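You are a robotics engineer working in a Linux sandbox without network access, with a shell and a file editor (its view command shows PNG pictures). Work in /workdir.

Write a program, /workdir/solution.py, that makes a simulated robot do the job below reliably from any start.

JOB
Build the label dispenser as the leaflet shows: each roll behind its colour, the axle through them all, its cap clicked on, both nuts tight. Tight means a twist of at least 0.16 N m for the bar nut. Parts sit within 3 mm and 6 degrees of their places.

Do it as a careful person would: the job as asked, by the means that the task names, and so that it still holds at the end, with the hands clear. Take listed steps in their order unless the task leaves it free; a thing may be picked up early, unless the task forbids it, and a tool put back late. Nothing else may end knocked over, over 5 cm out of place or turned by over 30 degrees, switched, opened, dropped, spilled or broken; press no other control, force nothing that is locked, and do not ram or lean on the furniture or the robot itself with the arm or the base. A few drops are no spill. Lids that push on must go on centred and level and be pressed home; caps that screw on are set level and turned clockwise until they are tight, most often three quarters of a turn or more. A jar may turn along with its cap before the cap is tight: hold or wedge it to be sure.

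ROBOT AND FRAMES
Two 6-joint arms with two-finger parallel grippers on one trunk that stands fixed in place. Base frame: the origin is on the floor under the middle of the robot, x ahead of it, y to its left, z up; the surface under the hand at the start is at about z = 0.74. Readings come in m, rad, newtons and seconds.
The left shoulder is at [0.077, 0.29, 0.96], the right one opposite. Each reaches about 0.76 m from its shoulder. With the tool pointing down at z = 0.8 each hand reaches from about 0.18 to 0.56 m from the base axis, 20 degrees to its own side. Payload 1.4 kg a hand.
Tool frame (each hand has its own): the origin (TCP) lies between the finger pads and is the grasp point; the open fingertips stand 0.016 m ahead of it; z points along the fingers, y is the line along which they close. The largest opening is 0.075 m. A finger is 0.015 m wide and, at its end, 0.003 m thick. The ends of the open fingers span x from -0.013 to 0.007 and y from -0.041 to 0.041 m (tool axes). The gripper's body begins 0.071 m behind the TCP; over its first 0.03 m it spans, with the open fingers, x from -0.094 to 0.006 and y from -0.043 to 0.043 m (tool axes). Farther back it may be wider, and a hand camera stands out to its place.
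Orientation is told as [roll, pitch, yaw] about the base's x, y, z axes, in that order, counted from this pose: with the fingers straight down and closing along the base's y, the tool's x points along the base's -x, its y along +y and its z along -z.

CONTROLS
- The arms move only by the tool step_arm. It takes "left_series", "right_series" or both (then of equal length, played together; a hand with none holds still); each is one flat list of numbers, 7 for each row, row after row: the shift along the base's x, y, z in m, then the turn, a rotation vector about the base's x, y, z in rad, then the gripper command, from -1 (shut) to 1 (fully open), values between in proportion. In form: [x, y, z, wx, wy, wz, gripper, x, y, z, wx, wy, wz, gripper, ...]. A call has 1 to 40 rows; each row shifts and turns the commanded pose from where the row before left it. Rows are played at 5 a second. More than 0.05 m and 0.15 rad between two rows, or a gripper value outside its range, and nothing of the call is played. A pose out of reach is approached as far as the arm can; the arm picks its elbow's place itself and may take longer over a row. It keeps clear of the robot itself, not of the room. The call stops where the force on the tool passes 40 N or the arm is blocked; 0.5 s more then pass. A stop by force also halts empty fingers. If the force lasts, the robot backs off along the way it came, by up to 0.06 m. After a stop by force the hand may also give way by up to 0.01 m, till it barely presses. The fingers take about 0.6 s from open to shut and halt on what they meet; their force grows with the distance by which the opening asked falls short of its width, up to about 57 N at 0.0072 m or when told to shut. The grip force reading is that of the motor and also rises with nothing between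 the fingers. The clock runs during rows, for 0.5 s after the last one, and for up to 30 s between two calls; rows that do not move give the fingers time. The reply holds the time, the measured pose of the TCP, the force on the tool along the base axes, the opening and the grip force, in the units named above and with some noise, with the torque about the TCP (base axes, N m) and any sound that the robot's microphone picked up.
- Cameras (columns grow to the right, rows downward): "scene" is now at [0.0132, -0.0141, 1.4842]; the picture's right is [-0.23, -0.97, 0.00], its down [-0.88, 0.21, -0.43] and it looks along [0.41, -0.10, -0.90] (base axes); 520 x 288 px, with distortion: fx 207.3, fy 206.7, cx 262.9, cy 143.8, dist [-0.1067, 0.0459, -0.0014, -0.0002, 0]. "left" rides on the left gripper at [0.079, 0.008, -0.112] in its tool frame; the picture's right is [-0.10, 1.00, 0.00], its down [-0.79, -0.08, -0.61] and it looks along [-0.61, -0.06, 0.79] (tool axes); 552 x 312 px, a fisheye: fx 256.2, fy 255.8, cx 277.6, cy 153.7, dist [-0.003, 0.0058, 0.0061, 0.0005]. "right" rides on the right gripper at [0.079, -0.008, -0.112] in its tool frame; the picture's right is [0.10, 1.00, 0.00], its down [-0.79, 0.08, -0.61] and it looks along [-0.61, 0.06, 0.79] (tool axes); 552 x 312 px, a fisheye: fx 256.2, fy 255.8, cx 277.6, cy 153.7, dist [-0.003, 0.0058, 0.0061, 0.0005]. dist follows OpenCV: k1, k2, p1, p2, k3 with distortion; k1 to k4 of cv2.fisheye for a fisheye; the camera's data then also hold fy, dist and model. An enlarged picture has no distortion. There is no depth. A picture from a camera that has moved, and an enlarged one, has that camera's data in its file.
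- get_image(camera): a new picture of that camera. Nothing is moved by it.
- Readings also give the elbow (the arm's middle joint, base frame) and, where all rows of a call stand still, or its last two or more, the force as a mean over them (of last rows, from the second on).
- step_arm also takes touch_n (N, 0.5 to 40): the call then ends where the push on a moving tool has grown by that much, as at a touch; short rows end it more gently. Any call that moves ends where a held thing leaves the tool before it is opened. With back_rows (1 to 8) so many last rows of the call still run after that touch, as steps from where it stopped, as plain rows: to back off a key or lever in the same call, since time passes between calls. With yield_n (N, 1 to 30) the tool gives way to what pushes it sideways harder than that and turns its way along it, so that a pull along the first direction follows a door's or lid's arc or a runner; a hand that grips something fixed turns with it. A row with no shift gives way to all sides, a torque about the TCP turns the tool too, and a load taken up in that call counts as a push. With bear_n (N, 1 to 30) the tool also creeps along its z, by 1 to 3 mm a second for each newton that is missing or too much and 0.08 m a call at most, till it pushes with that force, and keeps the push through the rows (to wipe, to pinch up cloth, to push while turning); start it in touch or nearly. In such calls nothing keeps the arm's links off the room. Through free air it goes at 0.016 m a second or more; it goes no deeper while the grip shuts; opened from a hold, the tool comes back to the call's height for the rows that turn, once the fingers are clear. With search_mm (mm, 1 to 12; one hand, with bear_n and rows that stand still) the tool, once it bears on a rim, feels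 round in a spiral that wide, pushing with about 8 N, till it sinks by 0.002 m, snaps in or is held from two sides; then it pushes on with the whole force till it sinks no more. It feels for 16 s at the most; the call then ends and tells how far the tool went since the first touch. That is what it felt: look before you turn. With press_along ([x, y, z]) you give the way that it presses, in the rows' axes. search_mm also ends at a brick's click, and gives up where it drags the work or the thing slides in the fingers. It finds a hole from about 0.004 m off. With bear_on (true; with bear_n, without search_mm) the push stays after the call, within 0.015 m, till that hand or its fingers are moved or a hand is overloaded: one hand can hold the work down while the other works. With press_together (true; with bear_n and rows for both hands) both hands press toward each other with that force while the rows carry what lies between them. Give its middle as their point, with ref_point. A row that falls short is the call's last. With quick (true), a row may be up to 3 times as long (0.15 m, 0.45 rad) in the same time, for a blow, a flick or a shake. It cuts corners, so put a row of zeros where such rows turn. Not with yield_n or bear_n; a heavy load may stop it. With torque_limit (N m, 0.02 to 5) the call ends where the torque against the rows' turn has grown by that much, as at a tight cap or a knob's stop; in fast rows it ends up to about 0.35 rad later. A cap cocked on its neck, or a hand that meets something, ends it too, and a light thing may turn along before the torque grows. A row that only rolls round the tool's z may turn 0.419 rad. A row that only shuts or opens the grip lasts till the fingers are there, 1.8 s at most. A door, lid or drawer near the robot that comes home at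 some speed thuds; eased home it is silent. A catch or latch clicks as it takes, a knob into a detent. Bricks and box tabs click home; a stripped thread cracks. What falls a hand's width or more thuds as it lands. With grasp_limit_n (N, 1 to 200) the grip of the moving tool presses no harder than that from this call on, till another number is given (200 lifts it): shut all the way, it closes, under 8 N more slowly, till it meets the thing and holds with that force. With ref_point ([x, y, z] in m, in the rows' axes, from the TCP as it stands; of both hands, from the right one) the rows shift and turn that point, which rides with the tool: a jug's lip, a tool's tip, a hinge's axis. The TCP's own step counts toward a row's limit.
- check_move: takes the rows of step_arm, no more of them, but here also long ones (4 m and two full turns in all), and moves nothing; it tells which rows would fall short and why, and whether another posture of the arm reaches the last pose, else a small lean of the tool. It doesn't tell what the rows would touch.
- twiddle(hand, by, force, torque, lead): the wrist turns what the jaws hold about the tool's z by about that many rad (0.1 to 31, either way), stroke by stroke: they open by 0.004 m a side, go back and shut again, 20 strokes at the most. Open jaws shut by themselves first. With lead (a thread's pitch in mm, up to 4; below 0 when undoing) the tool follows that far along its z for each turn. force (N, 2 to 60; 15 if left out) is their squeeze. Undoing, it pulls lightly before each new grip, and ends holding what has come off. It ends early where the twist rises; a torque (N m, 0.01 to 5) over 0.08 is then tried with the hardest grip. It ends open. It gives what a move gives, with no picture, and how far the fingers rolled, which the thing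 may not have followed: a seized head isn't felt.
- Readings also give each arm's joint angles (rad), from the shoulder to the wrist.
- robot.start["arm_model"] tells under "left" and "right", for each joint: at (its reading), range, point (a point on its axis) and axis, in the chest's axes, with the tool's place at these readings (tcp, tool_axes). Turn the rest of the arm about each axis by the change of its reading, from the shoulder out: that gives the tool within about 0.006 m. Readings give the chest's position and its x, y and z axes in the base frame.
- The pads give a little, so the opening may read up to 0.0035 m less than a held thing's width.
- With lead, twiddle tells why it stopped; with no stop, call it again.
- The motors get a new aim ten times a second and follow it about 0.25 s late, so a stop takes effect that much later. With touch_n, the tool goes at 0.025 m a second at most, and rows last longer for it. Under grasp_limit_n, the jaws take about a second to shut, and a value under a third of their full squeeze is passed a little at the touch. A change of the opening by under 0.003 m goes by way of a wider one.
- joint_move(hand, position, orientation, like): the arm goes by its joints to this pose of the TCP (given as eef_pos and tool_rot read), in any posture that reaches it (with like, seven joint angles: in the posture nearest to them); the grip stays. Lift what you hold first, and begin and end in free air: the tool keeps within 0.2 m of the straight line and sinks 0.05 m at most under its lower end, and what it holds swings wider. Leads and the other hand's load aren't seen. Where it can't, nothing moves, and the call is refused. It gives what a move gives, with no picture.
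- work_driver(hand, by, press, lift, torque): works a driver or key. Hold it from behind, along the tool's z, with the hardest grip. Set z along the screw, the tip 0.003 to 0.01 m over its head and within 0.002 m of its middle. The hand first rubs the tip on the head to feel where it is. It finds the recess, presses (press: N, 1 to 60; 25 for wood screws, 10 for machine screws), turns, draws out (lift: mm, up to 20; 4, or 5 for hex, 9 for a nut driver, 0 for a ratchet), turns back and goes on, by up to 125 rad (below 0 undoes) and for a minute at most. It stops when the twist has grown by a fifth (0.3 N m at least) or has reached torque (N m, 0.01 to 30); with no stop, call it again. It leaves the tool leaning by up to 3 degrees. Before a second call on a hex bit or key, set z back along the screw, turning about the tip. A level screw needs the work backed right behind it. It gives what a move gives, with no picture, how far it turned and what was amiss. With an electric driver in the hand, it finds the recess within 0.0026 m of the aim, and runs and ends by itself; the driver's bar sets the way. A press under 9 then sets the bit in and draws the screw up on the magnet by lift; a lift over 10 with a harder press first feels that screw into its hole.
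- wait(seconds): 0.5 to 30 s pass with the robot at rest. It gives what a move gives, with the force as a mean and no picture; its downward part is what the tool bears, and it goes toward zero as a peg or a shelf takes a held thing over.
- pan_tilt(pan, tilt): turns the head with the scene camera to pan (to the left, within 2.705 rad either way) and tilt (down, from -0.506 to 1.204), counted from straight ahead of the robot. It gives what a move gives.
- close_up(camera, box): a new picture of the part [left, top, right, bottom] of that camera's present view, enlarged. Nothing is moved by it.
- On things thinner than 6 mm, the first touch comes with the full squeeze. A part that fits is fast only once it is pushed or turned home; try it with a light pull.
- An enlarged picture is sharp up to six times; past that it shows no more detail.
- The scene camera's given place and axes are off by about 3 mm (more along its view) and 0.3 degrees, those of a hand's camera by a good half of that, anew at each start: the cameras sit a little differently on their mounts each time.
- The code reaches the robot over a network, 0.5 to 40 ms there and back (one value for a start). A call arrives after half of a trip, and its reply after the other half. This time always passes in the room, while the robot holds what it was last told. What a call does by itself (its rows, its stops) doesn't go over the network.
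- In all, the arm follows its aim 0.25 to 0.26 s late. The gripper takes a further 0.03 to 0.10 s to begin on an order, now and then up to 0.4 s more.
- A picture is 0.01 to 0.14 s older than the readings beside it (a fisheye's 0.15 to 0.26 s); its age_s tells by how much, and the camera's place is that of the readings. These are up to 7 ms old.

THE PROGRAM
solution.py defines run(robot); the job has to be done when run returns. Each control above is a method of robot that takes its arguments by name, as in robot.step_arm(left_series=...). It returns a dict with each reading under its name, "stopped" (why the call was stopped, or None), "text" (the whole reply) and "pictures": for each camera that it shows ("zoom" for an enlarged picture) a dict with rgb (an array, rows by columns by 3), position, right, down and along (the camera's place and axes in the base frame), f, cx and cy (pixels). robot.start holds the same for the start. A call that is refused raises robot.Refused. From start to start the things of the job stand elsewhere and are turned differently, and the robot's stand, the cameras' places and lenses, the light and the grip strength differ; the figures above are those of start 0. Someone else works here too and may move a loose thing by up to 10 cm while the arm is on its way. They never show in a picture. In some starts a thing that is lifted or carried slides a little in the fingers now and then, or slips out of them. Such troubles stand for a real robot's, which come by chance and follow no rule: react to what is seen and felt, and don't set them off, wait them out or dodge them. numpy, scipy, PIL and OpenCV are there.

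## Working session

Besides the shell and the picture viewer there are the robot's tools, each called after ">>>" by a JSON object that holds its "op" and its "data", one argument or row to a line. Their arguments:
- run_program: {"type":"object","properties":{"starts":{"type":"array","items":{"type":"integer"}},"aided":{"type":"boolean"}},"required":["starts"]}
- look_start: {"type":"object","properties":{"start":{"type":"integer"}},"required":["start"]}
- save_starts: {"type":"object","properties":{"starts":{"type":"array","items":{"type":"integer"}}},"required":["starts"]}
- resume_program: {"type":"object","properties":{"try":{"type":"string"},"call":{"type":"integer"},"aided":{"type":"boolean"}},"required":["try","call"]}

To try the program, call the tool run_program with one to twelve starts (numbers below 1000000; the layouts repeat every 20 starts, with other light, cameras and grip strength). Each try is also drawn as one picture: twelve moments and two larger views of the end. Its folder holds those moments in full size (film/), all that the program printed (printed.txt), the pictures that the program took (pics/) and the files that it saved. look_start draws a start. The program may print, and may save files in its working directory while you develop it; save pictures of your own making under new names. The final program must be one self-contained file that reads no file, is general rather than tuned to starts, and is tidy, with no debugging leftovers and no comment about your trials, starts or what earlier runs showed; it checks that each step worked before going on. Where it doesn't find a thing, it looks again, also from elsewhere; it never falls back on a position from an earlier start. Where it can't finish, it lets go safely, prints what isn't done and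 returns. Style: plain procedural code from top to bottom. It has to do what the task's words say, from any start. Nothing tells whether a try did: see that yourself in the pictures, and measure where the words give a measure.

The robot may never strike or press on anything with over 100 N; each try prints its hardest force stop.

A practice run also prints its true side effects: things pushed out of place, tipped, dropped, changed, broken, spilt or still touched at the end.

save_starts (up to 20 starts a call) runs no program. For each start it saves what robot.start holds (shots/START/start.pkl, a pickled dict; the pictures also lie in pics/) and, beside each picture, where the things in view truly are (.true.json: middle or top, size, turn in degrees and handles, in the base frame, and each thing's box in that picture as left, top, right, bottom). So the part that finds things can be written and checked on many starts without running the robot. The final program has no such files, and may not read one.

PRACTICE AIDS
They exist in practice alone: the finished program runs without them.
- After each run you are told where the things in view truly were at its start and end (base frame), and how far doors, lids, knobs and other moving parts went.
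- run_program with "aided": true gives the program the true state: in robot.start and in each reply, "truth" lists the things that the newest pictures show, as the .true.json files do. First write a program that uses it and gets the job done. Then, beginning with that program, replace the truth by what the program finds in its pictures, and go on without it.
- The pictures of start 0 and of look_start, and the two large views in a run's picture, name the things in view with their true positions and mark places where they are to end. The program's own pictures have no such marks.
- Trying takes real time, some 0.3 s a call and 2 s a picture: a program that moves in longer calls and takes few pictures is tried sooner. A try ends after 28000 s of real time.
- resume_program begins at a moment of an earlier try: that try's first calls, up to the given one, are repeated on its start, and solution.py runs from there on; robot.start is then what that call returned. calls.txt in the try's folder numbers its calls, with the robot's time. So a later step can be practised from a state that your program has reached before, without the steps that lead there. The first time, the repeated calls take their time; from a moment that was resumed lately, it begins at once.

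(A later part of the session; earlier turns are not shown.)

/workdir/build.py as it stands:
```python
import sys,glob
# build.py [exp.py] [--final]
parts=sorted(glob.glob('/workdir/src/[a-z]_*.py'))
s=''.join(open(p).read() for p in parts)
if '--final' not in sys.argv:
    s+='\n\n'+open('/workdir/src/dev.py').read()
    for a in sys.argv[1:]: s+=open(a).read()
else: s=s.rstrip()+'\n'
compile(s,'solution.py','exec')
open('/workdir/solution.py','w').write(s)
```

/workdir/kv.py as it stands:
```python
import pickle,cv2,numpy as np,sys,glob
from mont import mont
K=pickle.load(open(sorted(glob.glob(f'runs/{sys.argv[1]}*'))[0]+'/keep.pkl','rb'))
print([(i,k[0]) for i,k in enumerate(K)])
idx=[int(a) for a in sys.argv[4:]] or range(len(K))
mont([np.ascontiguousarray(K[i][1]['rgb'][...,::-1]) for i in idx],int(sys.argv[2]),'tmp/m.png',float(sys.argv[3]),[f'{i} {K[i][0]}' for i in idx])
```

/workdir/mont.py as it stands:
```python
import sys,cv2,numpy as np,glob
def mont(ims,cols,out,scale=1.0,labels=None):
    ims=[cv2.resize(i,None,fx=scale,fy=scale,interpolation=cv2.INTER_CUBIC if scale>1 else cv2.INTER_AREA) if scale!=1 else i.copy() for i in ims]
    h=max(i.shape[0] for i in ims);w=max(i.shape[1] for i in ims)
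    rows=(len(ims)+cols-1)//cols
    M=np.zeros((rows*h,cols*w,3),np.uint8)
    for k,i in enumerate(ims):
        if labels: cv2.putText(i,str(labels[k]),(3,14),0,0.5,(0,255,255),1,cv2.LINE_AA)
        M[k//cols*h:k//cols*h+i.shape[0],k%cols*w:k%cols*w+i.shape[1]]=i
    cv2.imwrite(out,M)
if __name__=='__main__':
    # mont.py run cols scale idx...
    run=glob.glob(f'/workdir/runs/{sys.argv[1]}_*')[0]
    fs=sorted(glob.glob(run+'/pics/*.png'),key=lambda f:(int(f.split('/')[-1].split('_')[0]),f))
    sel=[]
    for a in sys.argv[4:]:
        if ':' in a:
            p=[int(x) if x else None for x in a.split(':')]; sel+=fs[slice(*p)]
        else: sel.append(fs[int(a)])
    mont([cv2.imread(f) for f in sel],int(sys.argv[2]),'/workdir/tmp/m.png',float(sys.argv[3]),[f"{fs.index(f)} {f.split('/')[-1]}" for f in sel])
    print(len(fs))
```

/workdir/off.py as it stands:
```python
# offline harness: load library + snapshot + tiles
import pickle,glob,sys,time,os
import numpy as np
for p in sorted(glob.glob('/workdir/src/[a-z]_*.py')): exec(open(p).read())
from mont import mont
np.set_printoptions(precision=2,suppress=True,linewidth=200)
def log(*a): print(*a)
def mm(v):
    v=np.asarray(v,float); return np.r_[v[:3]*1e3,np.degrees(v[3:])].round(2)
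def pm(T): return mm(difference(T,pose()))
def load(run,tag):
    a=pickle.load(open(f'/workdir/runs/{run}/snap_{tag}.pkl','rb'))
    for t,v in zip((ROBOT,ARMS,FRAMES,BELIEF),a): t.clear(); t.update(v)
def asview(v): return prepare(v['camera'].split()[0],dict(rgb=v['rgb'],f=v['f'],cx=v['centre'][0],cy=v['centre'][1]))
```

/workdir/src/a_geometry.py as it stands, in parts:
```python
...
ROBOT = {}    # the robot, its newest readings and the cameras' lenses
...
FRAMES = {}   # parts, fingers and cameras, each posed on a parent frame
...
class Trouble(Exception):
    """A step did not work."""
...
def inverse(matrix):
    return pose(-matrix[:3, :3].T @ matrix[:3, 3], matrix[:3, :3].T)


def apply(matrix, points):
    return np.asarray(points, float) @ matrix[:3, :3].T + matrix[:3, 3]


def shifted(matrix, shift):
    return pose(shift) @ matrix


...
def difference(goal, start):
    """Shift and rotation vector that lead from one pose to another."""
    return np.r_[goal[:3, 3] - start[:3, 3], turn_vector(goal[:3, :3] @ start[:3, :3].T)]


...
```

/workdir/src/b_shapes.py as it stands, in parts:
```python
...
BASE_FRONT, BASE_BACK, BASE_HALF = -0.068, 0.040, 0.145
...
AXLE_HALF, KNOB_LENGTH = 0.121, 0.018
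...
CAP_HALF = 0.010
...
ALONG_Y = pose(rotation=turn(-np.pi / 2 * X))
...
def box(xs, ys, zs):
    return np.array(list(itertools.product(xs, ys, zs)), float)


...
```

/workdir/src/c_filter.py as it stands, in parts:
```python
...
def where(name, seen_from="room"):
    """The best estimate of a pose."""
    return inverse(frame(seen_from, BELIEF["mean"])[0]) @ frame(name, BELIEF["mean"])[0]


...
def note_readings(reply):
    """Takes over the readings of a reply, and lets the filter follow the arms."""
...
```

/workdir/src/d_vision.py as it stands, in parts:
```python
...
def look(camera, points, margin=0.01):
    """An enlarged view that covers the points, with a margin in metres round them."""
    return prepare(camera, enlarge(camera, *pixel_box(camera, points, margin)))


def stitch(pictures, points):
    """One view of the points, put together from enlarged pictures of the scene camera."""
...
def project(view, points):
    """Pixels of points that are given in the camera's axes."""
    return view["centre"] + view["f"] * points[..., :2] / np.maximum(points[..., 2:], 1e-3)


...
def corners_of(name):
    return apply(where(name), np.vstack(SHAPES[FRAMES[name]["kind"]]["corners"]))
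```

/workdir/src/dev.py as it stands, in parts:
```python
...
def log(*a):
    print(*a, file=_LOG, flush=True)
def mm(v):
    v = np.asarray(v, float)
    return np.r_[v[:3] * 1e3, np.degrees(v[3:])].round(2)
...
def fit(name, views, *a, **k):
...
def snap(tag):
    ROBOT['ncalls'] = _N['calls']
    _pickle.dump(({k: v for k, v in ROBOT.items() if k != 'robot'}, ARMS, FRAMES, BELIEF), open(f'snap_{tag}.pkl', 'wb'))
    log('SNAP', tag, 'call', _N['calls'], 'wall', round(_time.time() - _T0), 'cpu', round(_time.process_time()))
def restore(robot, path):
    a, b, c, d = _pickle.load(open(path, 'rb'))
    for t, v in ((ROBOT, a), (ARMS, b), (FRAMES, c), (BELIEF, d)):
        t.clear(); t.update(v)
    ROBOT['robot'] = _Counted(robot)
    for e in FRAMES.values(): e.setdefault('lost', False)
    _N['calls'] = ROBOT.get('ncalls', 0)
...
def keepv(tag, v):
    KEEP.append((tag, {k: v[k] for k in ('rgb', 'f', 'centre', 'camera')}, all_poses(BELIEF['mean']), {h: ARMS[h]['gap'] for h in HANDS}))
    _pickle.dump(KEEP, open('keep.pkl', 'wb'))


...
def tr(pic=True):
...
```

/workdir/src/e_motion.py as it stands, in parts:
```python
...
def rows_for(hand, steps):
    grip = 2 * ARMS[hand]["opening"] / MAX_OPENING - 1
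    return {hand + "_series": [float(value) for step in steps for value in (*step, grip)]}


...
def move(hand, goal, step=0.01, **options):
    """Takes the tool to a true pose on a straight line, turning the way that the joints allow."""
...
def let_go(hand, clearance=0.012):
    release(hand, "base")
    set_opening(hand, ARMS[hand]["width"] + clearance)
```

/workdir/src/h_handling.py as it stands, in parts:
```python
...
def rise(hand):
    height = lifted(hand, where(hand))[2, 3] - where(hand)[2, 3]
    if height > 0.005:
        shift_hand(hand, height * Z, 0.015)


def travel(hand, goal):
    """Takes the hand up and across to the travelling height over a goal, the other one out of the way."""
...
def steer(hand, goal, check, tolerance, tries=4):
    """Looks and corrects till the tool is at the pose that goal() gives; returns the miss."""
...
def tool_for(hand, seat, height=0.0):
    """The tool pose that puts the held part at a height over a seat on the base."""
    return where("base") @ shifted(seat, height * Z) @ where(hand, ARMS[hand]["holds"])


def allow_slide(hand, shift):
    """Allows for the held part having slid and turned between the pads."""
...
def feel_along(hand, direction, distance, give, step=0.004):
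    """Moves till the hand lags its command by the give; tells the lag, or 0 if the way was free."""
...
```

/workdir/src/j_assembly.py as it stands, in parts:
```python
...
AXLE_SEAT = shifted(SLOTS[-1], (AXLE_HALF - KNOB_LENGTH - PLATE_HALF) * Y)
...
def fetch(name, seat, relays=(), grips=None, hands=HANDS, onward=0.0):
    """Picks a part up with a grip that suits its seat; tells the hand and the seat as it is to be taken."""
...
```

View /workdir/runs/020_start3/film.png

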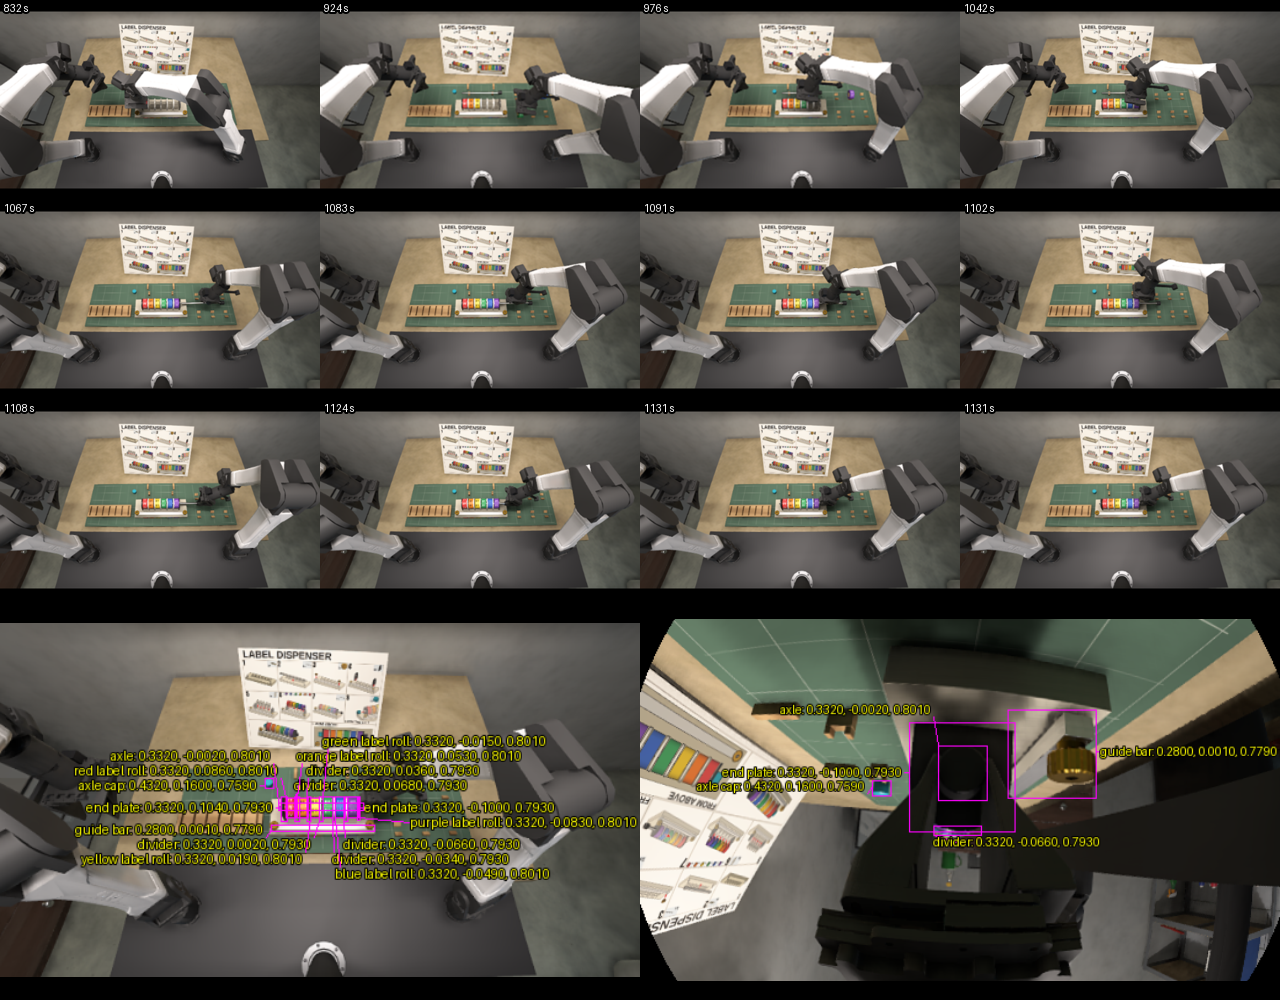

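```bash
cd /workdir && cat > exp12.py <<'EOF'


CAP_SEAT = shifted(AXLE_SEAT, (AXLE_HALF + 0.005 - CAP_HALF) * Y) @ ALONG_Y
def check_cap():
    points = np.vstack([apply(where("base"), box((BASE_FRONT, BASE_BACK), (BASE_HALF, 0.09), (0,))), corners_of("cap")])
    views = [look(camera, points) for camera in ("left","scene")]
    fit("base", views[:1])
    allow_slide("left", 0.001)
    if not fit("cap", views): raise Trouble("cap not seen")
    log('   cap at', mm(difference(where('cap','base'),SEAT[0])))
SEAT=[0]
def both(l,r):
    reply = ROBOT["robot"].step_arm(**rows_for('left',[np.r_[l,0,0,0],np.zeros(6)]),**rows_for('right',[np.r_[r,0,0,0],np.zeros(6)]))
    note_readings(reply)
    log('    right',reply['right_eef_pos'],reply['right_wrist_force'],[k for k in reply if not k.startswith(('left','right'))])
def run(robot):
    restore(robot,'/workdir/runs/020_start3/snap_knob.pkl')
    seat=fetch('cap',CAP_SEAT,hands=['left'])[1]; SEAT[0]=seat
    before=shifted(seat,0.021*Y)
    travel('left',tool_for('left',before)); check_cap()
    move('left',tool_for('left',shifted(before,0.006*Y),0.004),0.02)
    steer('left',lambda: tool_for('left',before),check_cap,0.001)
    tr(); snap('before')
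    y=where('base')[:3,1]
    lag=feel_along('left',-y,0.021,0.004,0.003)
    check_cap(); tr()
    for i in range(10):
        both(-0.002*y,0.002*y); tr()
        if 'click' in ROBOT['last']['text'].lower(): break
    check_cap(); snap('pressed')
    keepv('end',look('scene',corners_of('base'),0.01)); keepv('end',look('left',corners_of('cap'),0.03))
    for j in range(i+1): both(0.002*y,-0.002*y)
    tr()
    let_go('left'); let_go('right'); rise('left'); rise('right'); tr()
    keepv('end',look('scene',corners_of('base'),0.01)); keepv('end',look('left',corners_of('cap'),0.03))
EOF
python build.py exp12.py
```

```text
(no output)
```

>>> {"op": "resume_program", "data": {
  "try": "020_start3",
  "call": 1065,
  "aided": true
}}

```text
start 3: the program ran to its end; ended at 1188 s after 75 calls; force stops 1, the hardest at 44 N; side effects: none; picture: runs/021_start3/film.png
truly, at the start (base frame, m): end plate middle [0.307, 0.332, 0.787], turned -90.0 degrees; divider middle [0.307, 0.406, 0.787], turned -90.0 degrees; divider middle [0.307, 0.184, 0.787], turned -90.0 degrees; divider middle [0.307, 0.295, 0.787], turned -90.0 degrees; divider middle [0.307, 0.369, 0.787], turned -90.0 degrees; divider middle [0.307, 0.258, 0.787], turned -90.0 degrees; end plate middle [0.307, 0.221, 0.787], turned -90.0 degrees; red label roll middle [0.282, -0.375, 0.779], turned -51.0 degrees; orange label roll middle [0.397, -0.215, 0.779], turned -51.0 degrees; yellow label roll middle [0.282, -0.295, 0.779], turned -51.0 degrees; green label roll middle [0.282, -0.215, 0.779], turned -51.0 degrees; blue label roll middle [0.397, -0.375, 0.779], turned -51.0 degrees; purple label roll middle [0.397, -0.295, 0.779], turned -51.0 degrees; axle middle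 [0.417, -0.004, 0.768], turned -19.0 degrees; guide bar middle [0.469, 0.0, 0.765], turned -90.0 degrees; axle cap middle [0.432, 0.16, 0.759], turned 33.0 degrees
truly, at the end (base frame, m): end plate middle [0.332, 0.1, 0.793], turned -90.0 degrees; divider middle [0.332, 0.068, 0.793], turned -90.0 degrees; divider middle [0.332, -0.069, 0.793], turned -90.0 degrees; divider middle [0.332, -0.001, 0.793], turned -91.0 degrees; divider middle [0.332, 0.034, 0.793], turned -91.0 degrees; divider middle [0.332, -0.035, 0.793], turned -90.0 degrees; end plate middle [0.332, -0.104, 0.793], turned -90.0 degrees; red label roll middle [0.333, 0.085, 0.801], turned 0.0 degrees; orange label roll middle [0.332, 0.052, 0.801], turned 0.0 degrees; yellow label roll middle [0.332, 0.018, 0.801], turned 0.0 degrees; green label roll middle [0.332, -0.016, 0.801], turned 0.0 degrees; blue label roll middle [0.332, -0.051, 0.801], turned 0.0 degrees; purple label roll middle [0.332, -0.084, 0.801], turned 0.0 degrees; axle middle [0.332, -0.01, 0.8], turned 2.0 degrees; guide bar middle [0.281, 0.0, 0.779], turned -90.0 degrees; axle cap middle [0.325, 0.132, 0.781], turned 153.0 degrees
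```

```bash
cd /workdir; cut -c1-250 runs/021_start3/log.txt | grep -v "est axle"| sed 's/\/93\/\([0-9]\)/\/\1/g; s/\/1\/90//g' | tail -110; python kv.py 021 2 1.2
```

```text
>> plan_route cap [  0.  114.5  30.  -90.    0.    0. ] . . . 0.0
   plan left 2.17 False from [438.83 156.39 766.23 -22.1   29.44  71.46] to [336.64 116.83 804.58 -43.93 -43.03 -83.28] 0.3
>> take cap .
#1066 t=1134.0 step_arm left n=12 d=[ 195.21 -313.1  -106.15  -20.01   29.62   71.61]  p [0.4365, 0.1682, 0.8638] F [0.1, -0.4, 0.1] M [0.03, -0.01, -0.04] gap 0.04 
   fit1 cap ['l'] ok 1 80 1.48 moved [-2.7 -0.9 -2.5  0.4  0.6 -0.1]
#1068 t=1135.7 step_arm left n=5 d=[ -1.46  -3.08 -67.41   0.5    0.69   0.73]  p [0.4348, 0.1641, 0.7957] F [-2.9, -0.3, 1.8] M [0.03, 0.0, -0.03] gap 0.04 
>> steer left . . 0.003
   fit2 cap ['l'] ok 1 80 1.25 moved [-1.3 -1.5 -0.8 -0.   0.2 -0.2]
   steer -> 0.97
#1070 t=1137.4 step_arm left n=5 d=[ -0.59  -0.77 -30.41   0.17  -0.09  -0.32]  p [0.4344, 0.1634, 0.7659] F [-2.0, 0.1, 1.1] M [0.01, 0.0, -0.03] gap 0.04 
>> steer left . . 0.0015 2
   fit3 cap ['l'] ok 1 80 0.608 moved [-0.2 -0.3 -0.5  0.   0.1 -0. ]
   steer -> 0.32
#1072 t=1138.8 step_arm left n=2 d=[0. 0. 0. 0. 0. 0.] {'grasp_limit_n': 200} p [0.4344, 0.1636, 0.7659] F [-2.1, 0.3, 2.2] M [0.06, -0.05, -0.03] gap 0.0227 
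#1073 t=1140.9 step_arm left n=8 d=[ 0.    0.   97.99  0.    0.    0.  ]  p [0.4335, 0.1624, 0.8609] F [1.2, 0.8, -1.5] M [-0.03, -0.05, -0.04] gap 0.0227 
#1074 t=1147.6 step_arm left n=31 d=[-101.96  -16.93    1.55  -31.44 -120.27 -115.11]  p [0.3319, 0.1447, 0.8646] F [3.6, 0.6, -1.4] M [0.09, 0.07, 0.04] gap 0.0227 
   fit4 base ['l'] ok 0.943 106 2 moved [ 0.4 -2.3  1.3 -0.2 -0.  -0.3]
   fit5 cap ['l', 's'] ok 0.88 125 1.49 moved [-0.  -0.6  0.7  1.1 -0.   0.4]
   cap at [ 0.06 21.18 62.27  1.56  0.86  1.15]
#1077 t=1149.4 step_arm left n=4 d=[ -1.03   6.76 -58.89  -1.6   -0.73  -1.  ]  p [0.3315, 0.1522, 0.8075] F [0.7, -0.6, 2.0] M [0.06, 0.07, 0.05] gap 0.0227 
>> steer left . . 0.001
   fit6 base ['l'] ok 0.951 82 1.28 moved [ 1.8  0.9 -0.1  0.   0.   0.2]
   fit7 cap ['l', 's'] ok 0.938 129 1.26 moved [ 0.   0.2 -0.   0.2 -0.   0.2]
   cap at [-0.71 27.62  5.55  0.32 -0.04  0.08]
#1080 t=1150.8 step_arm left n=3 d=[ 0.59 -6.61 -5.6  -0.32  0.05 -0.08]  p [0.3326, 0.1459, 0.8018] F [-0.4, 1.6, 1.4] M [0.03, 0.0, 0.04] gap 0.0227 
   fit8 base ['l'] ok 0.918 73 0.679 moved [-0.5 -0.3  0.4 -0.1  0.1 -0. ]
   fit9 cap ['l', 's'] ok 0.891 128 1.53 moved [ 0.   0.2 -0.   0.2  0.   0. ]
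   cap at [ 1.25 22.88 -0.17 -0.02 -0.58  0.01]
#1083 t=1152.2 step_arm left n=2 d=[-1.23 -1.86  0.17  0.03  0.58 -0.01]  p [0.331, 0.1434, 0.8011] F [-0.2, 1.1, 0.9] M [0.06, 0.0, -0.04] gap 0.0227 
   fit10 base ['l'] ok 0.933 75 0.887 moved [-0.3 -0.3  0.4 -0.   0.  -0. ]
   fit11 cap ['l', 's'] ok 0.891 129 0.78 moved [-0.  -0.4  0.  -0.3  0.  -0. ]
   cap at [-0.52 20.21 -0.56 -0.39 -0.29 -0.04]
   steer -> 0.93
   TRUE plates +2/4 +0/0 +2/4 +2/4 +1/0 +2/4 +2/4  rolls +1 +2 +2 +2 +2 +3 [('axle', [0.333, -0.002, 0.801], 90), ('axle cap', [0.332, 0.135, 0.8], 92)]
SNAP before call 1086 wall 161 cpu 3
>> feel_along left . 0.021 0.004 0.003
#1087 t=1153.7 step_arm left n=3 d=[ 0.06 -3.   -0.07  0.    0.    0.  ]  p [0.3315, 0.1414, 0.801] F [0.2, 1.0, 1.4] M [0.05, 0.0, -0.03] gap 0.0227 
#1088 t=1154.8 step_arm left n=3 d=[ 0.06 -3.   -0.07  0.    0.    0.  ]  p [0.3307, 0.1373, 0.8009] F [1.6, 0.3, 0.3] M [0.01, 0.03, 0.03] gap 0.0227 
#1089 t=1155.9 step_arm left n=3 d=[ 0.06 -3.   -0.07  0.    0.    0.  ]  p [0.3303, 0.1343, 0.8012] F [2.3, 0.4, -1.5] M [-0.01, -0.01, -0.04] gap 0.0227 
#1090 t=1157.1 step_arm left n=3 d=[ 0.06 -3.   -0.07  0.    0.    0.  ]  p [0.3315, 0.1318, 0.8009] F [-1.0, 0.6, -2.7] M [-0.09, -0.03, -0.01] gap 0.0227 
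#1091 t=1158.2 step_arm left n=3 d=[ 0.06 -3.   -0.07  0.    0.    0.  ]  p [0.3317, 0.1287, 0.801] F [3.8, 1.5, -2.6] M [0.01, 0.0, -0.02] gap 0.0227 
#1092 t=1159.3 step_arm left n=3 d=[ 0.06 -3.   -0.07  0.    0.    0.  ]  p [0.3318, 0.1269, 0.8009] F [1.0, 2.3, 0.1] M [-0.07, 0.0, -0.04] gap 0.0227 
#1093 t=1160.4 step_arm left n=3 d=[ 0.06 -3.   -0.07  0.    0.    0.  ]  p [0.3317, 0.1251, 0.8004] F [2.2, 4.9, 2.2] M [-0.04, 0.02, -0.05] gap 0.0227 
#1094 t=1161.5 step_arm left n=3 d=[ 0.06 -3.   -0.07  0.    0.    0.  ]  p [0.3317, 0.1235, 0.8004] F [2.2, 8.1, 4.6] M [-0.07, 0.0, -0.01] gap 0.0227 
#1095 t=1162.7 step_arm left n=3 d=[ 0.06 -3.   -0.07  0.    0.    0.  ]  p [0.3319, 0.1218, 0.8006] F [0.4, 12.0, 8.9] M [-0.06, 0.01, -0.14] gap 0.0227 heard: snap
   feel_along -> 4.69
   fit12 base ['l'] ok 0.927 82 1.53 moved [-1.7 -1.4  0.8 -0.1  0.1 -0.3]
   fit13 cap ['l', 's'] ok 0.917 84 0.83 moved [ 0.  -0.1  0.2 -1.5  0.   0. ]
   cap at [ 0.71 -0.73 -0.87 -1.16  0.52  0.86]
   TRUE plates -1/1 -1/2 +0/1 +0/0 -1/2 +0/0 +0/0  rolls +1 +1/1/92 +2 +2 +1/1/92 +2 [('axle', [0.332, -0.005, 0.8], 90), ('axle cap', [0.333, 0.114, 0.8], 91)]
#1099 t=1164.0 step_arm left n=2 d=[-0.04 -2.    0.    0.    0.    0.  ]  p [0.3315, 0.1211, 0.8005] F [1.3, 15.7, 11.9] M [-0.09, -0.04, -0.24] gap 0.0227 
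    right [0.3286, -0.1228, 0.8088] [0.6, -9.3, 8.9] ['stopped', 'text', 't', 'chest position', 'chest axes', 'head pan, tilt', 'truth', 'pictures']
   TRUE plates -1/2 -1/2 -1/1 +0/1 -1/3 +0/1 +0/0  rolls +1 +1/1/92 +2/1/91 +2 +1/1/92 +2/1/91 [('axle', [0.332, -0.005, 0.8], 90), ('axle cap', [0.333, 0.114, 0.8], 91)]
#1101 t=1164.9 step_arm left n=2 d=[-0.04 -2.    0.    0.    0.    0.  ]  p [0.3314, 0.1203, 0.8003] F [0.7, 21.6, 15.5] M [-0.23, -0.05, -0.44] gap 0.0227 
    right [0.3288, -0.1229, 0.8088] [-3.1, -12.0, 12.5] ['stopped', 'text', 't', 'chest position', 'chest axes', 'head pan, tilt', 'truth', 'pictures']
   TRUE plates -1/3 -1/3 -1/2 -1/1 -2/4 -1/1 +0/1  rolls +0/1/91 +1/1/93 +1/1/91 +1/1/91 +0/1/93 +2/1/91 [('axle', [0.332, -0.005, 0.8], 90), ('axle cap', [0.333, 0.114, 0.8], 91)]
#1103 t=1165.9 step_arm left n=2 d=[-0.04 -2.    0.    0.    0.    0.  ]  p [0.3312, 0.1192, 0.8002] F [-2.2, 25.2, 18.8] M [-0.38, -0.13, -0.44] gap 0.0227 
    right [0.3287, -0.123, 0.8087] [-1.8, -14.3, 14.8] ['stopped', 'text', 't', 'chest position', 'chest axes', 'head pan, tilt', 'truth', 'pictures']
   TRUE plates -2/4 -2/4 -1/3 -1/2 -2/5 -1/2 -1/1  rolls -1/1/93 +0/1/94 +1/1/92 +1/1/92 +0/1/94 +1/1/92 [('axle', [0.332, -0.006, 0.8], 90), ('axle cap', [0.333, 0.113, 0.8], 91)]
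#1105 t=1166.8 step_arm left n=2 d=[-0.04 -2.    0.    0.    0.    0.  ]  p [0.3309, 0.1184, 0.8] F [-1.7, 27.7, 20.9] M [-0.42, -0.11, -0.48] gap 0.0227 
    right [0.3286, -0.1231, 0.8086] [-2.7, -16.5, 17.3] ['stopped', 'text', 't', 'chest position', 'chest axes', 'head pan, tilt', 'truth', 'pictures']
   TRUE plates -3/5 -2/4 -2/3 -2/3 -2/5 -1/3 -1/2  rolls -1/1/94 +0/1/94 +0/1/93 +0/1/93 -1/2/95 +1/1/93 [('axle', [0.333, -0.006, 0.8], 90), ('axle cap', [0.333, 0.112, 0.8], 91)]
#1107 t=1167.7 step_arm left n=2 d=[-0.04 -2.    0.    0.    0.    0.  ]  p [0.3309, 0.1179, 0.8001] F [-2.2, 29.0, 21.8] M [-0.46, -0.1, -0.55] gap 0.0227 
    right [0.3285, -0.1231, 0.8083] [-2.6, -17.9, 20.8] ['stopped', 'text', 't', 'chest position', 'chest axes', 'head pan, tilt', 'truth', 'pictures']
   TRUE plates -3/6 -2/5 -2/4 -2/3 -3/5 -2/3 -1/3  rolls -2/1/95 -1/2/95 +0/1/94 +0/1/93 -1/2/95 +0/1/93 [('axle', [0.333, -0.007, 0.8], 90), ('axle cap', [0.333, 0.112, 0.8], 91)]
#1109 t=1168.6 step_arm left n=2 d=[-0.04 -2.    0.    0.    0.    0.  ]  p [0.3319, 0.1201, 0.8008] F [0.0, 7.6, 7.0] M [-0.1, 0.02, -0.14] gap 0.0227 stops so far: 1, the hardest at 44 N | stopped in row 2 (left hand): the force on the tool passed 
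    right [0.329, -0.1246, 0.8092] [0.3, -3.9, 4.7] ['stopped', 'text', 't', 'chest position', 'chest axes', 'head pan, tilt', 'stops so far', 'stopped in row 2 (left hand)', 'truth', 'pictures']
   TRUE plates -3/6 -2/5 -2/4 -2/3 -2/5 -2/3 -2/3  rolls -2/1/95 -1/1/94 +0/1/94 +0/1/93 -1/1/94 +0/1/93 [('axle', [0.333, -0.007, 0.8], 90), ('axle cap', [0.333, 0.112, 0.8], 90)]
#1111 t=1169.5 step_arm left n=2 d=[-0.04 -2.    0.    0.    0.    0.  ]  p [0.3317, 0.1197, 0.8007] F [0.4, 11.2, 10.1] M [-0.23, -0.03, -0.3] gap 0.0227 stops so far: 1, the hardest at 44 N
    right [0.3288, -0.1241, 0.8091] [-3.3, -8.2, 7.3] ['stopped', 'text', 't', 'chest position', 'chest axes', 'head pan, tilt', 'stops so far', 'truth', 'pictures']
   TRUE plates -3/6 -2/4 -2/4 -2/3 -2/4 -2/3 -1/3  rolls -2/1/95 +0/1/94 +0/1/93 +0/1/93 -1/1/94 +0/1/93 [('axle', [0.333, -0.007, 0.8], 90), ('axle cap', [0.333, 0.112, 0.8], 90)]
#1113 t=1170.5 step_arm left n=2 d=[-0.04 -2.    0.    0.    0.    0.  ]  p [0.3317, 0.119, 0.8008] F [1.1, 15.4, 10.3] M [-0.28, -0.04, -0.47] gap 0.0227 stops so far: 1, the hardest at 44 N
    right [0.3288, -0.1237, 0.8092] [0.2, -10.3, 8.3] ['stopped', 'text', 't', 'chest position', 'chest axes', 'head pan, tilt', 'stops so far', 'truth', 'pictures']
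   TRUE plates -3/6 -2/4 -2/4 -2/3 -2/4 -2/3 -2/3  rolls -2/1/95 -1/1/94 +0/1/94 +0/1/93 -1/1/94 +0/1/93 [('axle', [0.333, -0.007, 0.8], 90), ('axle cap', [0.333, 0.112, 0.8], 90)]
#1115 t=1171.4 step_arm left n=2 d=[-0.04 -2.    0.    0.    0.    0.  ]  p [0.3315, 0.1185, 0.8005] F [1.4, 20.7, 15.4] M [-0.35, -0.1, -0.55] gap 0.0227 stops so far: 1, the hardest at 44 N
    right [0.3286, -0.1236, 0.8089] [-1.6, -12.1, 12.7] ['stopped', 'text', 't', 'chest position', 'chest axes', 'head pan, tilt', 'stops so far', 'truth', 'pictures']
   TRUE plates -3/6 -2/4 -2/4 -2/3 -2/4 -2/3 -2/3  rolls -2/1/95 -1/1/94 +0/1/94 +0/1/93 -1/1/94 +0/1/93 [('axle', [0.333, -0.007, 0.8], 90), ('axle cap', [0.333, 0.112, 0.8], 90)]
#1117 t=1172.3 step_arm left n=2 d=[-0.04 -2.    0.    0.    0.    0.  ]  p [0.3313, 0.1178, 0.8005] F [-3.4, 22.0, 17.0] M [-0.41, -0.19, -0.63] gap 0.0227 stops so far: 1, the hardest at 44 N
    right [0.3283, -0.1237, 0.8083] [-3.1, -14.8, 16.2] ['stopped', 'text', 't', 'chest position', 'chest axes', 'head pan, tilt', 'stops so far', 'truth', 'pictures']
   TRUE plates -3/6 -2/5 -2/4 -2/4 -2/5 -2/4 -2/3  rolls -2/2/95 -1/1/95 -1/1/94 +0/1/93 -1/1/94 +0/1/93 [('axle', [0.333, -0.007, 0.8], 90), ('axle cap', [0.333, 0.112, 0.8], 90)]
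   fit14 base ['l'] ok 0.894 85 1.94 moved [-2.2 -1.8  0.2 -0.   0.2 -0.3]
   fit15 cap ['l', 's'] ok 0.887 80 1.19 moved [ 0.   0.3  0.2 -1.7 -0.1  0. ]
   cap at [ 1.07 -3.61 -0.83 -0.67  0.63  1.86]
SNAP pressed call 1120 wall 213 cpu 4
#1123 t=1173.9 step_arm left n=2 d=[ 0.04  2.   -0.    0.    0.    0.  ]  p [0.3316, 0.118, 0.8005] F [-3.1, 19.5, 16.8] M [-0.27, -0.14, -0.52] gap 0.0227 stops so far: 1, the hardest at 44 N
    right [0.3285, -0.1242, 0.8084] [-0.4, -10.6, 14.4] ['stopped', 'text', 't', 'chest position', 'chest axes', 'head pan, tilt', 'stops so far', 'truth', 'pictures']
#1124 t=1174.8 step_arm left n=2 d=[ 0.04  2.   -0.    0.    0.    0.  ]  p [0.3318, 0.1187, 0.8005] F [0.0, 13.6, 13.9] M [-0.04, -0.07, -0.41] gap 0.0227 stops so far: 1, the hardest at 44 N
    right [0.3289, -0.1248, 0.8087] [1.0, -5.6, 12.5] ['stopped', 'text', 't', 'chest position', 'chest axes', 'head pan, tilt', 'stops so far', 'truth', 'pictures']
#1125 t=1175.7 step_arm left n=2 d=[ 0.04  2.   -0.    0.    0.    0.  ]  p [0.332, 0.1191, 0.8006] F [-0.8, 9.9, 11.7] M [0.08, -0.01, -0.35] gap 0.0227 stops so far: 1, the hardest at 44 N
    right [0.3289, -0.1251, 0.8086] [-0.3, -3.5, 12.0] ['stopped', 'text', 't', 'chest position', 'chest axes', 'head pan, tilt', 'stops so far', 'truth', 'pictures']
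#1126 t=1176.6 step_arm left n=2 d=[ 0.04  2.   -0.    0.    0.    0.  ]  p [0.3324, 0.1199, 0.8006] F [-4.6, 4.8, 9.1] M [0.28, -0.12, -0.2] gap 0.0227 stops so far: 1, the hardest at 44 N
    right [0.3292, -0.1253, 0.8089] [0.7, -1.9, 8.2] ['stopped', 'text', 't', 'chest position', 'chest axes', 'head pan, tilt', 'stops so far', 'truth', 'pictures']
#1127 t=1177.5 step_arm left n=2 d=[ 0.04  2.   -0.    0.    0.    0.  ]  p [0.3326, 0.1207, 0.801] F [-1.4, 2.1, 5.7] M [0.33, 0.0, -0.07] gap 0.0227 stops so far: 1, the hardest at 44 N
    right [0.3299, -0.126, 0.8088] [-0.5, -0.2, 7.4] ['stopped', 'text', 't', 'chest position', 'chest axes', 'head pan, tilt', 'stops so far', 'truth', 'pictures']
#1128 t=1178.5 step_arm left n=2 d=[ 0.04  2.   -0.    0.    0.    0.  ]  p [0.3334, 0.1221, 0.8011] F [-1.9, -1.5, 2.9] M [0.32, -0.06, 0.06] gap 0.0227 stops so far: 1, the hardest at 44 N
    right [0.3302, -0.1264, 0.809] [-0.8, 2.5, 1.8] ['stopped', 'text', 't', 'chest position', 'chest axes', 'head pan, tilt', 'stops so far', 'truth', 'pictures']
#1129 t=1179.4 step_arm left n=2 d=[ 0.04  2.   -0.    0.    0.    0.  ]  p [0.3333, 0.1228, 0.8012] F [-1.2, -2.9, 1.0] M [0.34, -0.02, 0.17] gap 0.0227 stops so far: 1, the hardest at 44 N
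    right [0.3302, -0.1267, 0.8097] [0.0, 4.4, 0.1] ['stopped', 'text', 't', 'chest position', 'chest axes', 'head pan, tilt', 'stops so far', 'truth', 'pictures']
#1130 t=1180.3 step_arm left n=2 d=[ 0.04  2.   -0.    0.    0.    0.  ]  p [0.3333, 0.1233, 0.8014] F [-2.2, -5.8, 1.6] M [0.37, -0.03, 0.21] gap 0.0227 stops so far: 1, the hardest at 44 N
    right [0.3299, -0.1267, 0.8102] [0.3, 5.4, 0.2] ['stopped', 'text', 't', 'chest position', 'chest axes', 'head pan, tilt', 'stops so far', 'truth', 'pictures']
#1131 t=1181.2 step_arm left n=2 d=[ 0.04  2.   -0.    0.    0.    0.  ]  p [0.3329, 0.1242, 0.8023] F [0.2, -6.5, -0.3] M [0.34, 0.04, 0.25] gap 0.0227 stops so far: 1, the hardest at 44 N
    right [0.3296, -0.1264, 0.8112] [0.8, 5.8, -3.0] ['stopped', 'text', 't', 'chest position', 'chest axes', 'head pan, tilt', 'stops so far', 'truth', 'pictures']
#1132 t=1182.1 step_arm left n=2 d=[ 0.04  2.   -0.    0.    0.    0.  ]  p [0.3319, 0.1273, 0.8016] F [1.7, -1.2, -0.3] M [-0.06, 0.02, 0.01] gap 0.0227 heard: pop | stops so far: 1, the hardest at 44 N
    right [0.3301, -0.1302, 0.8107] [0.1, 1.9, -1.1] ['stopped', 'text', 't', 'chest position', 'chest axes', 'head pan, tilt', 'heard', 'stops so far', 'truth', 'pictures']
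   TRUE plates -2/2 +0/0 +0/0 -1/0 -1/0 -1/0 -2/4  rolls -1 +1 +1 +1 +0 +1 [('axle', [0.332, -0.01, 0.801], 90), ('axle cap', [0.331, 0.117, 0.801], 90)]
#1134 t=1183.2 step_arm left n=2 d=[0. 0. 0. 0. 0. 0.]  p [0.3316, 0.1278, 0.8014] F [1.7, -1.8, -0.5] M [-0.06, -0.01, 0.04] gap 0.0349 stops so far: 1, the hardest at 44 N
#1135 t=1184.4 step_arm right n=2 d=[0. 0. 0. 0. 0. 0.]  p [0.3289, -0.1338, 0.8085] F [0.2, 0.6, -1.7] M [0.07, -0.04, -0.03] gap 0.0346 stops so far: 1, the hardest at 44 N
#1136 t=1186.1 step_arm left n=6 d=[ 0.    0.   61.12  0.    0.    0.  ]  p [0.3309, 0.128, 0.8611] F [0.5, 0.1, -2.5] M [-0.07, -0.05, 0.0] gap 0.0349 stops so far: 1, the hardest at 44 N
#1137 t=1187.6 step_arm right n=5 d=[ 0.    0.   53.84  0.    0.    0.  ]  p [0.3274, -0.135, 0.8617] F [-1.0, 0.3, -1.9] M [0.05, -0.03, 0.0] gap 0.0346 stops so far: 1, the hardest at 44 N
   TRUE plates -2/2 +0/0 +0/0 -1/0 -1/0 -1/0 -2/4  rolls +0 +1 +1 +1 +0 +1 [('axle', [0.332, -0.01, 0.8], 90), ('axle cap', [0.325, 0.132, 0.781], 180)]
[(0, 'end'), (1, 'end'), (2, 'end'), (3, 'end')]
```

```bash
cd /workdir
sed -n '/^def run/,$p' runs/010_start3/solution.py; grep -n "head pan" -r start0/*.txt 2>/dev/null | head; python - <<'EOF'
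import pickle
for s in range(20):
    d=pickle.load(open(f'/workdir/shots/{s}/start.pkl','rb'))
    print(s,d['head pan, tilt'],d['left_eef_pos'],d['right_eef_pos'],d['pictures']['scene']['position'],d['chest position'],round(d['pictures']['scene']['f'],1))
print([k for k in d])
EOF
```

```text
def run(robot):
    set_up(robot); truth_parts(robot)
    for h in HANDS: move(h,PARK[h])
    r=ROBOT['robot']; keep={'tiles':[]}
    keep['full']=r.get_image(camera='scene')['pictures']['scene']
    for x,y in itertools.product((0.3,0.5),(-0.45,-0.15,0.15,0.45)):
        v=look('scene',box((x-0.11,x+0.11),(y-0.17,y+0.17),(0.75,0.8)),0)
        keep['tiles'].append({k:v[k] for k in('rgb','f','centre','camera')})
    keep['truth']=robot.start['truth']
    _pickle.dump(keep,open('keep.pkl','wb'))
    snap('parked')
    observe('scene','base')
    for h in HANDS:
        calibrate(h); travel(h,PARK[h])
        log(h,BELIEF['mean'][ARMS[h]['offset']]*1e3,BELIEF['mean'][ARMS[h]['sag']]*1e3,BELIEF['mean'][FRAMES[h+' camera']['states']]*1e3)
    log(pm(where('base')))
    snap('cal')
0 [-0.234, 1.131] [0.3083, 0.1281, 0.9941] [0.2975, -0.1513, 0.9939] [ 0.0132 -0.0141  1.4842] [-0.0001, 0.0, 0.9601] 207.3
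1 [-0.286, 0.991] [0.3225, 0.0902, 0.9715] [0.2991, -0.1489, 0.972] [ 0.0214 -0.0199  1.4934] [0.0001, -0.0001, 0.9601] 187.5
2 [-0.195, 1.117] [0.3011, 0.147, 0.9713] [0.2721, -0.4421, 0.9696] [ 0.0147 -0.0121  1.485 ] [-0.0, 0.0, 0.9599] 227.3
3 [-0.01, 1.114] [0.3082, 0.2464, 0.9717] [0.2894, -0.4164, 0.9684] [ 1.6100e-02 -6.0000e-04  1.4852e+00] [-0.0001, 0.0001, 0.9601] 223.4
4 [-0.035, 1.021] [0.3202, 0.2325, 0.9715] [0.2863, -0.425, 1.0132] [ 0.0223 -0.0025  1.4913] [-0.0, 0.0001, 0.9601] 248.6
5 [-0.094, 1.061] [0.3048, 0.1356, 0.9717] [0.3069, -0.132, 0.9717] [ 0.0194 -0.0062  1.4886] [-0.0, -0.0, 0.9601] 237.5
6 [-0.182, 1.044] [0.3181, 0.1066, 0.9717] [0.2529, -0.4677, 1.0191] [ 0.0197 -0.0121  1.4898] [0.0002, -0.0, 0.96] 253.3
7 [-0.202, 0.923] [0.2695, 0.4484, 1.0237] [0.2979, -0.15, 0.9716] [ 0.0267 -0.0149  1.4983] [-0.0001, 0.0001, 0.96] 233.0
8 [-0.171, 1.072] [0.316, 0.109, 0.972] [0.2336, -0.4892, 0.9706] [ 0.0181 -0.011   1.488 ] [-0.0001, 0.0, 0.9599] 254.3
9 [0.099, 1.058] [0.3334, 0.2112, 0.9716] [0.3231, -0.0894, 0.9719] [0.0196 0.0066 1.4889] [-0.0001, 0.0002, 0.9601] 216.1
10 [0.072, 1.11] [0.2712, 0.196, 1.0289] [0.2695, -0.0479, 1.0076] [0.0163 0.0045 1.4855] [0.0001, -0.0, 0.9602] 227.5
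11 [-0.391, 1.131] [0.2718, 0.0347, 0.9718] [0.2934, -0.1589, 1.0307] [ 0.0103 -0.0232  1.4842] [0.0002, 0.0, 0.9599] 234.6
12 [0.026, 1.079] [0.315, 0.2379, 1.0106] [0.2886, -0.4162, 0.9702] [0.0185 0.0017 1.4875] [0.0, 0.0001, 0.96] 239.3
13 [-0.136, 0.922] [0.2306, 0.4983, 0.9714] [0.2667, -0.0638, 1.0135] [ 0.0276 -0.0101  1.4984] [-0.0001, -0.0, 0.9599] 202.0
14 [-0.126, 1.122] [0.3039, 0.141, 0.9714] [0.311, -0.1241, 0.9717] [ 0.0151 -0.0077  1.4848] [-0.0001, -0.0, 0.9601] 193.6
15 [0.267, 1.075] [0.3484, 0.2372, 0.9719] [0.2968, -0.4004, 0.9693] [0.0165 0.017  1.4877] [-0.0, -0.0002, 0.9602] 244.3
16 [0.047, 1.147] [0.254, 0.0997, 1.0134] [0.3123, -0.1213, 0.9717] [0.0138 0.0028 1.4832] [-0.0, -0.0001, 0.9601] 213.4
17 [-0.037, 1.126] [0.3075, 0.129, 0.9719] [0.2658, -0.069, 1.0188] [ 0.0152 -0.0022  1.4845] [-0.0001, -0.0001, 0.9601] 202.6
18 [-0.086, 0.958] [0.2486, 0.4815, 0.9731] [0.3104, -0.1262, 0.9716] [ 0.0259 -0.0061  1.4957] [-0.0, 0.0002, 0.9601] 226.3
19 [-0.272, 1.107] [0.2705, 0.446, 0.9685] [0.3569, -0.2254, 0.972] [ 0.0143 -0.0168  1.4857] [-0.0001, -0.0, 0.9599] 241.4
['stopped', 'text', 't', 'left_eef_pos', 'left_tool_rot', 'left_wrist_force', 'left_moment', 'left_finger_gap', 'left_grip_force', 'left_joint angles', 'left_elbow', 'right_eef_pos', 'right_tool_rot', 'right_wrist_force', 'right_moment', 'right_finger_gap', 'right_grip_force', 'right_joint angles', 'right_elbow', 'chest position', 'chest axes', 'head pan, tilt', 'pictures', 'arm_model']
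```

```bash
cd /workdir && python t2.py 2>&1 | cut -c1-260
```

```text
3 [1564  450] base True {'share': np.float64(0.9981884057971014), 'count': 552, 'surprise': np.float64(0.9151488186858354)} [ 0.36  0.54 -1.12  0.   -0.    0.07] 1.4
   bar 0.5 r0 0.97 1.8
   axle 0.5 r0 0.81 6.0
   plate 0.7 r0 0.83 3.8 v0.48 | r1 0.63 186.5 v0.44 | r2 0.85 5.0 v0.36 | r4 0.78 3.7 v0.38 | r5 0.77 3.4 v0.35 | r7 0.78 2.4 v0.14 | r8 0.79 5.4 v0.37
   roll 0.7 r0 0.94 3.5 h49 | r1 0.89 3.4 h221 | r2 0.88 2.7 h1 | r3 0.94 2.8 h138 | r4 0.91 3.5 h273 | r5 0.97 2.4 h27
   cap 0.4 r0 0.93 4.4
   nut 0.5 r0 0.97 0.0 [109.95 327.55 -24.74   0.05  -0.01  -0.08] | r1 0.94 0.0 [117.76 275.31 -24.56  -0.01  -0.17  -0.09]
6 [1586  660] base True {'share': np.float64(0.9764492753623188), 'count': 552, 'surprise': np.float64(1.0548908687172711)} [-3.72 -3.45  0.99  0.   -0.   -0.44] 1.5
   bar 0.5 r0 0.98 1.5
   axle 0.5 r0 0.83 7.8
   plate 0.7 r0 0.87 1.1 v0.58 | r1 0.79 1.6 v0.41 | r3 0.83 1.5 v0.44 | r4 0.90 1.7 v0.29 | r5 0.79 4.2 v0.43 | r6 0.91 3.4 v0.42 | r7 0.74 89.7 v0.42
   roll 0.8 r0 0.91 1.8 h220 | r1 0.89 1.6 h278 | r2 0.86 0.7 h133 | r3 0.97 1.6 h28 | r4 0.94 0.7 h48 | r5 0.94 0.8 h3
   cap 0.5 r0 0.96 2.2
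   nut 0.5 r0 0.95 0.0 [ 84.22 415.39 -23.23  -0.25  -0.27  -0.04] | r1 0.94 0.0 [100.94 300.26 -22.93  -0.03  -0.18  -0.05]
8 [1574  643] base True {'share': np.float64(0.9927667269439421), 'count': 553, 'surprise': np.float64(0.38018208799756475)} [-3.08  4.29 -5.12  0.   -0.   -0.21] 1.7
   bar 0.5 r0 0.99 1.6
   axle 0.5 r0 0.83 7.2
   plate 0.7 r0 0.86 39.3 v0.34 | r2 0.83 4.7 v0.93 | r3 0.82 3.9 v0.49 | r4 0.76 4.0 v0.51 | r5 0.64 109.8 v0.50 | r6 0.89 3.0 v0.55 | r7 0.87 4.4 v0.29
   roll 0.8 r0 0.90 2.7 h277 | r1 0.90 2.6 h221 | r2 0.92 2.3 h47 | r3 0.88 2.1 h2 | r4 0.86 2.1 h136 | r5 0.93 2.0 h28
   cap 0.5 r0 0.92 3.2
   nut 0.5 r0 0.92 0.0 [ 95.13 333.07 -24.28  -0.07  -0.21  -0.13] | r1 0.97 0.0 [219.12 458.3  -24.29   0.01  -0.07  -0.14]
15 [1569  763] base True {'share': np.float64(0.9945750452079566), 'count': 553, 'surprise': np.float64(0.7429536570221089)} [-3.72 -0.33 -1.04 -0.   -0.   -0.12] 1.5
   bar 0.5 r0 0.99 2.0
   axle 0.5 r0 0.70 7.3
   plate 0.7 r0 0.90 2.5 v0.63 | r1 0.79 3.3 v0.27 | r2 0.73 4.5 v0.46 | r3 0.77 2.4 v0.49 | r4 0.76 2.3 v0.19 | r5 0.74 4.2 v0.47 | r6 0.82 2.8 v0.54
   roll 0.8 r0 0.94 3.0 h220 | r1 0.89 2.1 h2 | r2 0.99 1.6 h30 | r3 0.92 1.0 h137 | r4 1.00 2.0 h50 | r5 0.91 0.9 h275
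   cap 0.5 r0 0.96 2.7
   nut 0.6 r0 0.96 0.0 [100.64 300.3  -23.13  -0.03  -0.06  -0.14] | r1 0.95 0.0 [105.   346.76 -23.67  -0.1    0.    -0.14]
1 [1619  813] base True {'share': np.float64(0.9981884057971014), 'count': 552, 'surprise': np.float64(0.3330558266002991)} [-1.81  0.41 -5.19  0.   -0.    0.21] 1.4
   bar 0.5 r0 0.98 1.5
   axle 0.5 r1 0.82 17.8
   plate 0.7 r0 0.86 3.7 v0.47 | r1 0.91 4.4 v0.50 | r2 0.90 3.7 v0.33 | r3 0.83 5.7 v0.45 | r4 0.83 6.1 v0.24 | r5 0.88 3.4 v0.62 | r6 0.80 6.0 v0.47
   roll 0.7 r0 0.90 4.0 h1 | r1 0.93 3.1 h51 | r2 0.84 4.0 h221 | r3 0.91 3.5 h29 | r4 0.86 4.0 h269 | r5 0.85 3.6 h141
   cap 0.4 r0 0.89 4.3
   nut 0.5 r0 1.00 0.0 [117.78 335.76 -25.7   -0.13  -0.16  -0.18] | r1 0.64 0.0 [111.89 437.89 -26.01  -0.51   0.14  -0.18]
13 [1656  630] base True {'share': np.float64(0.9801084990958409), 'count': 553, 'surprise': np.float64(0.748044765820858)} [ 1.92  4.57 -0.44  0.   -0.    0.42] 1.7
   bar 0.6 r0 0.98 1.4
   axle 0.6 r0 0.82 22.9
   plate 0.8 r0 0.91 2.4 v0.65 | r1 0.77 1.1 v0.30 | r2 0.79 1.2 v0.45 | r3 0.66 191.2 v0.52 | r4 0.83 3.0 v0.47 | r6 0.78 1.3 v0.42 | r7 0.83 3.6 v0.49
   roll 0.8 r0 0.96 1.7 h51 | r1 0.91 1.7 h219 | r2 0.86 1.9 h135 | r3 0.87 1.6 h3 | r4 0.91 2.1 h274 | r5 0.99 1.5 h30
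   cap 0.6 r0 0.95 2.9
   nut 0.7 r0 0.93 0.0 [100.8  300.28 -23.43   0.01  -0.14  -0.13] | r1 0.97 0.0 [115.08 427.3  -23.7   -0.25  -0.21  -0.14]
```

```bash
cd /workdir && cat > t9.py <<'EOF'
exec(open('off.py').read())
ims=[]
for s in (3,6,8,15,1,13):
    load(f'010_start{s}','parked'); k=pickle.load(open(f'runs/010_start{s}/keep.pkl','rb'))
    for e in FRAMES.values(): e['lost']=False
    P=np.vstack([corners_of(n) for n in FRAMES if FRAMES[n]['kind']=='plate'])
    v=stitch([dict(rgb=t['rgb'],f=t['f'],cx=t['centre'][0],cy=t['centre'][1]) for t in k['tiles']],box((0.19,0.62),(-0.62,0.62),(0.75,0.82)))
    px=project(v,apply(inverse(where('scene camera')),P)); lo=np.maximum(px.min(0)-40,0).astype(int); hi=(px.max(0)+40).astype(int)
    ims.append(cv2.resize(v['rgb'][lo[1]:hi[1],lo[0]:hi[0],::-1],None,fx=1.6,fy=1.6))
    if s==8: full=v['rgb'][...,::-1]
mont(ims,2,'tmp/m.png',1.0,[str(s) for s in (3,6,8,15,1,13)])
cv2.imwrite('tmp/m2.png',full)
EOF
python t9.py
```

```text
(no output)
```

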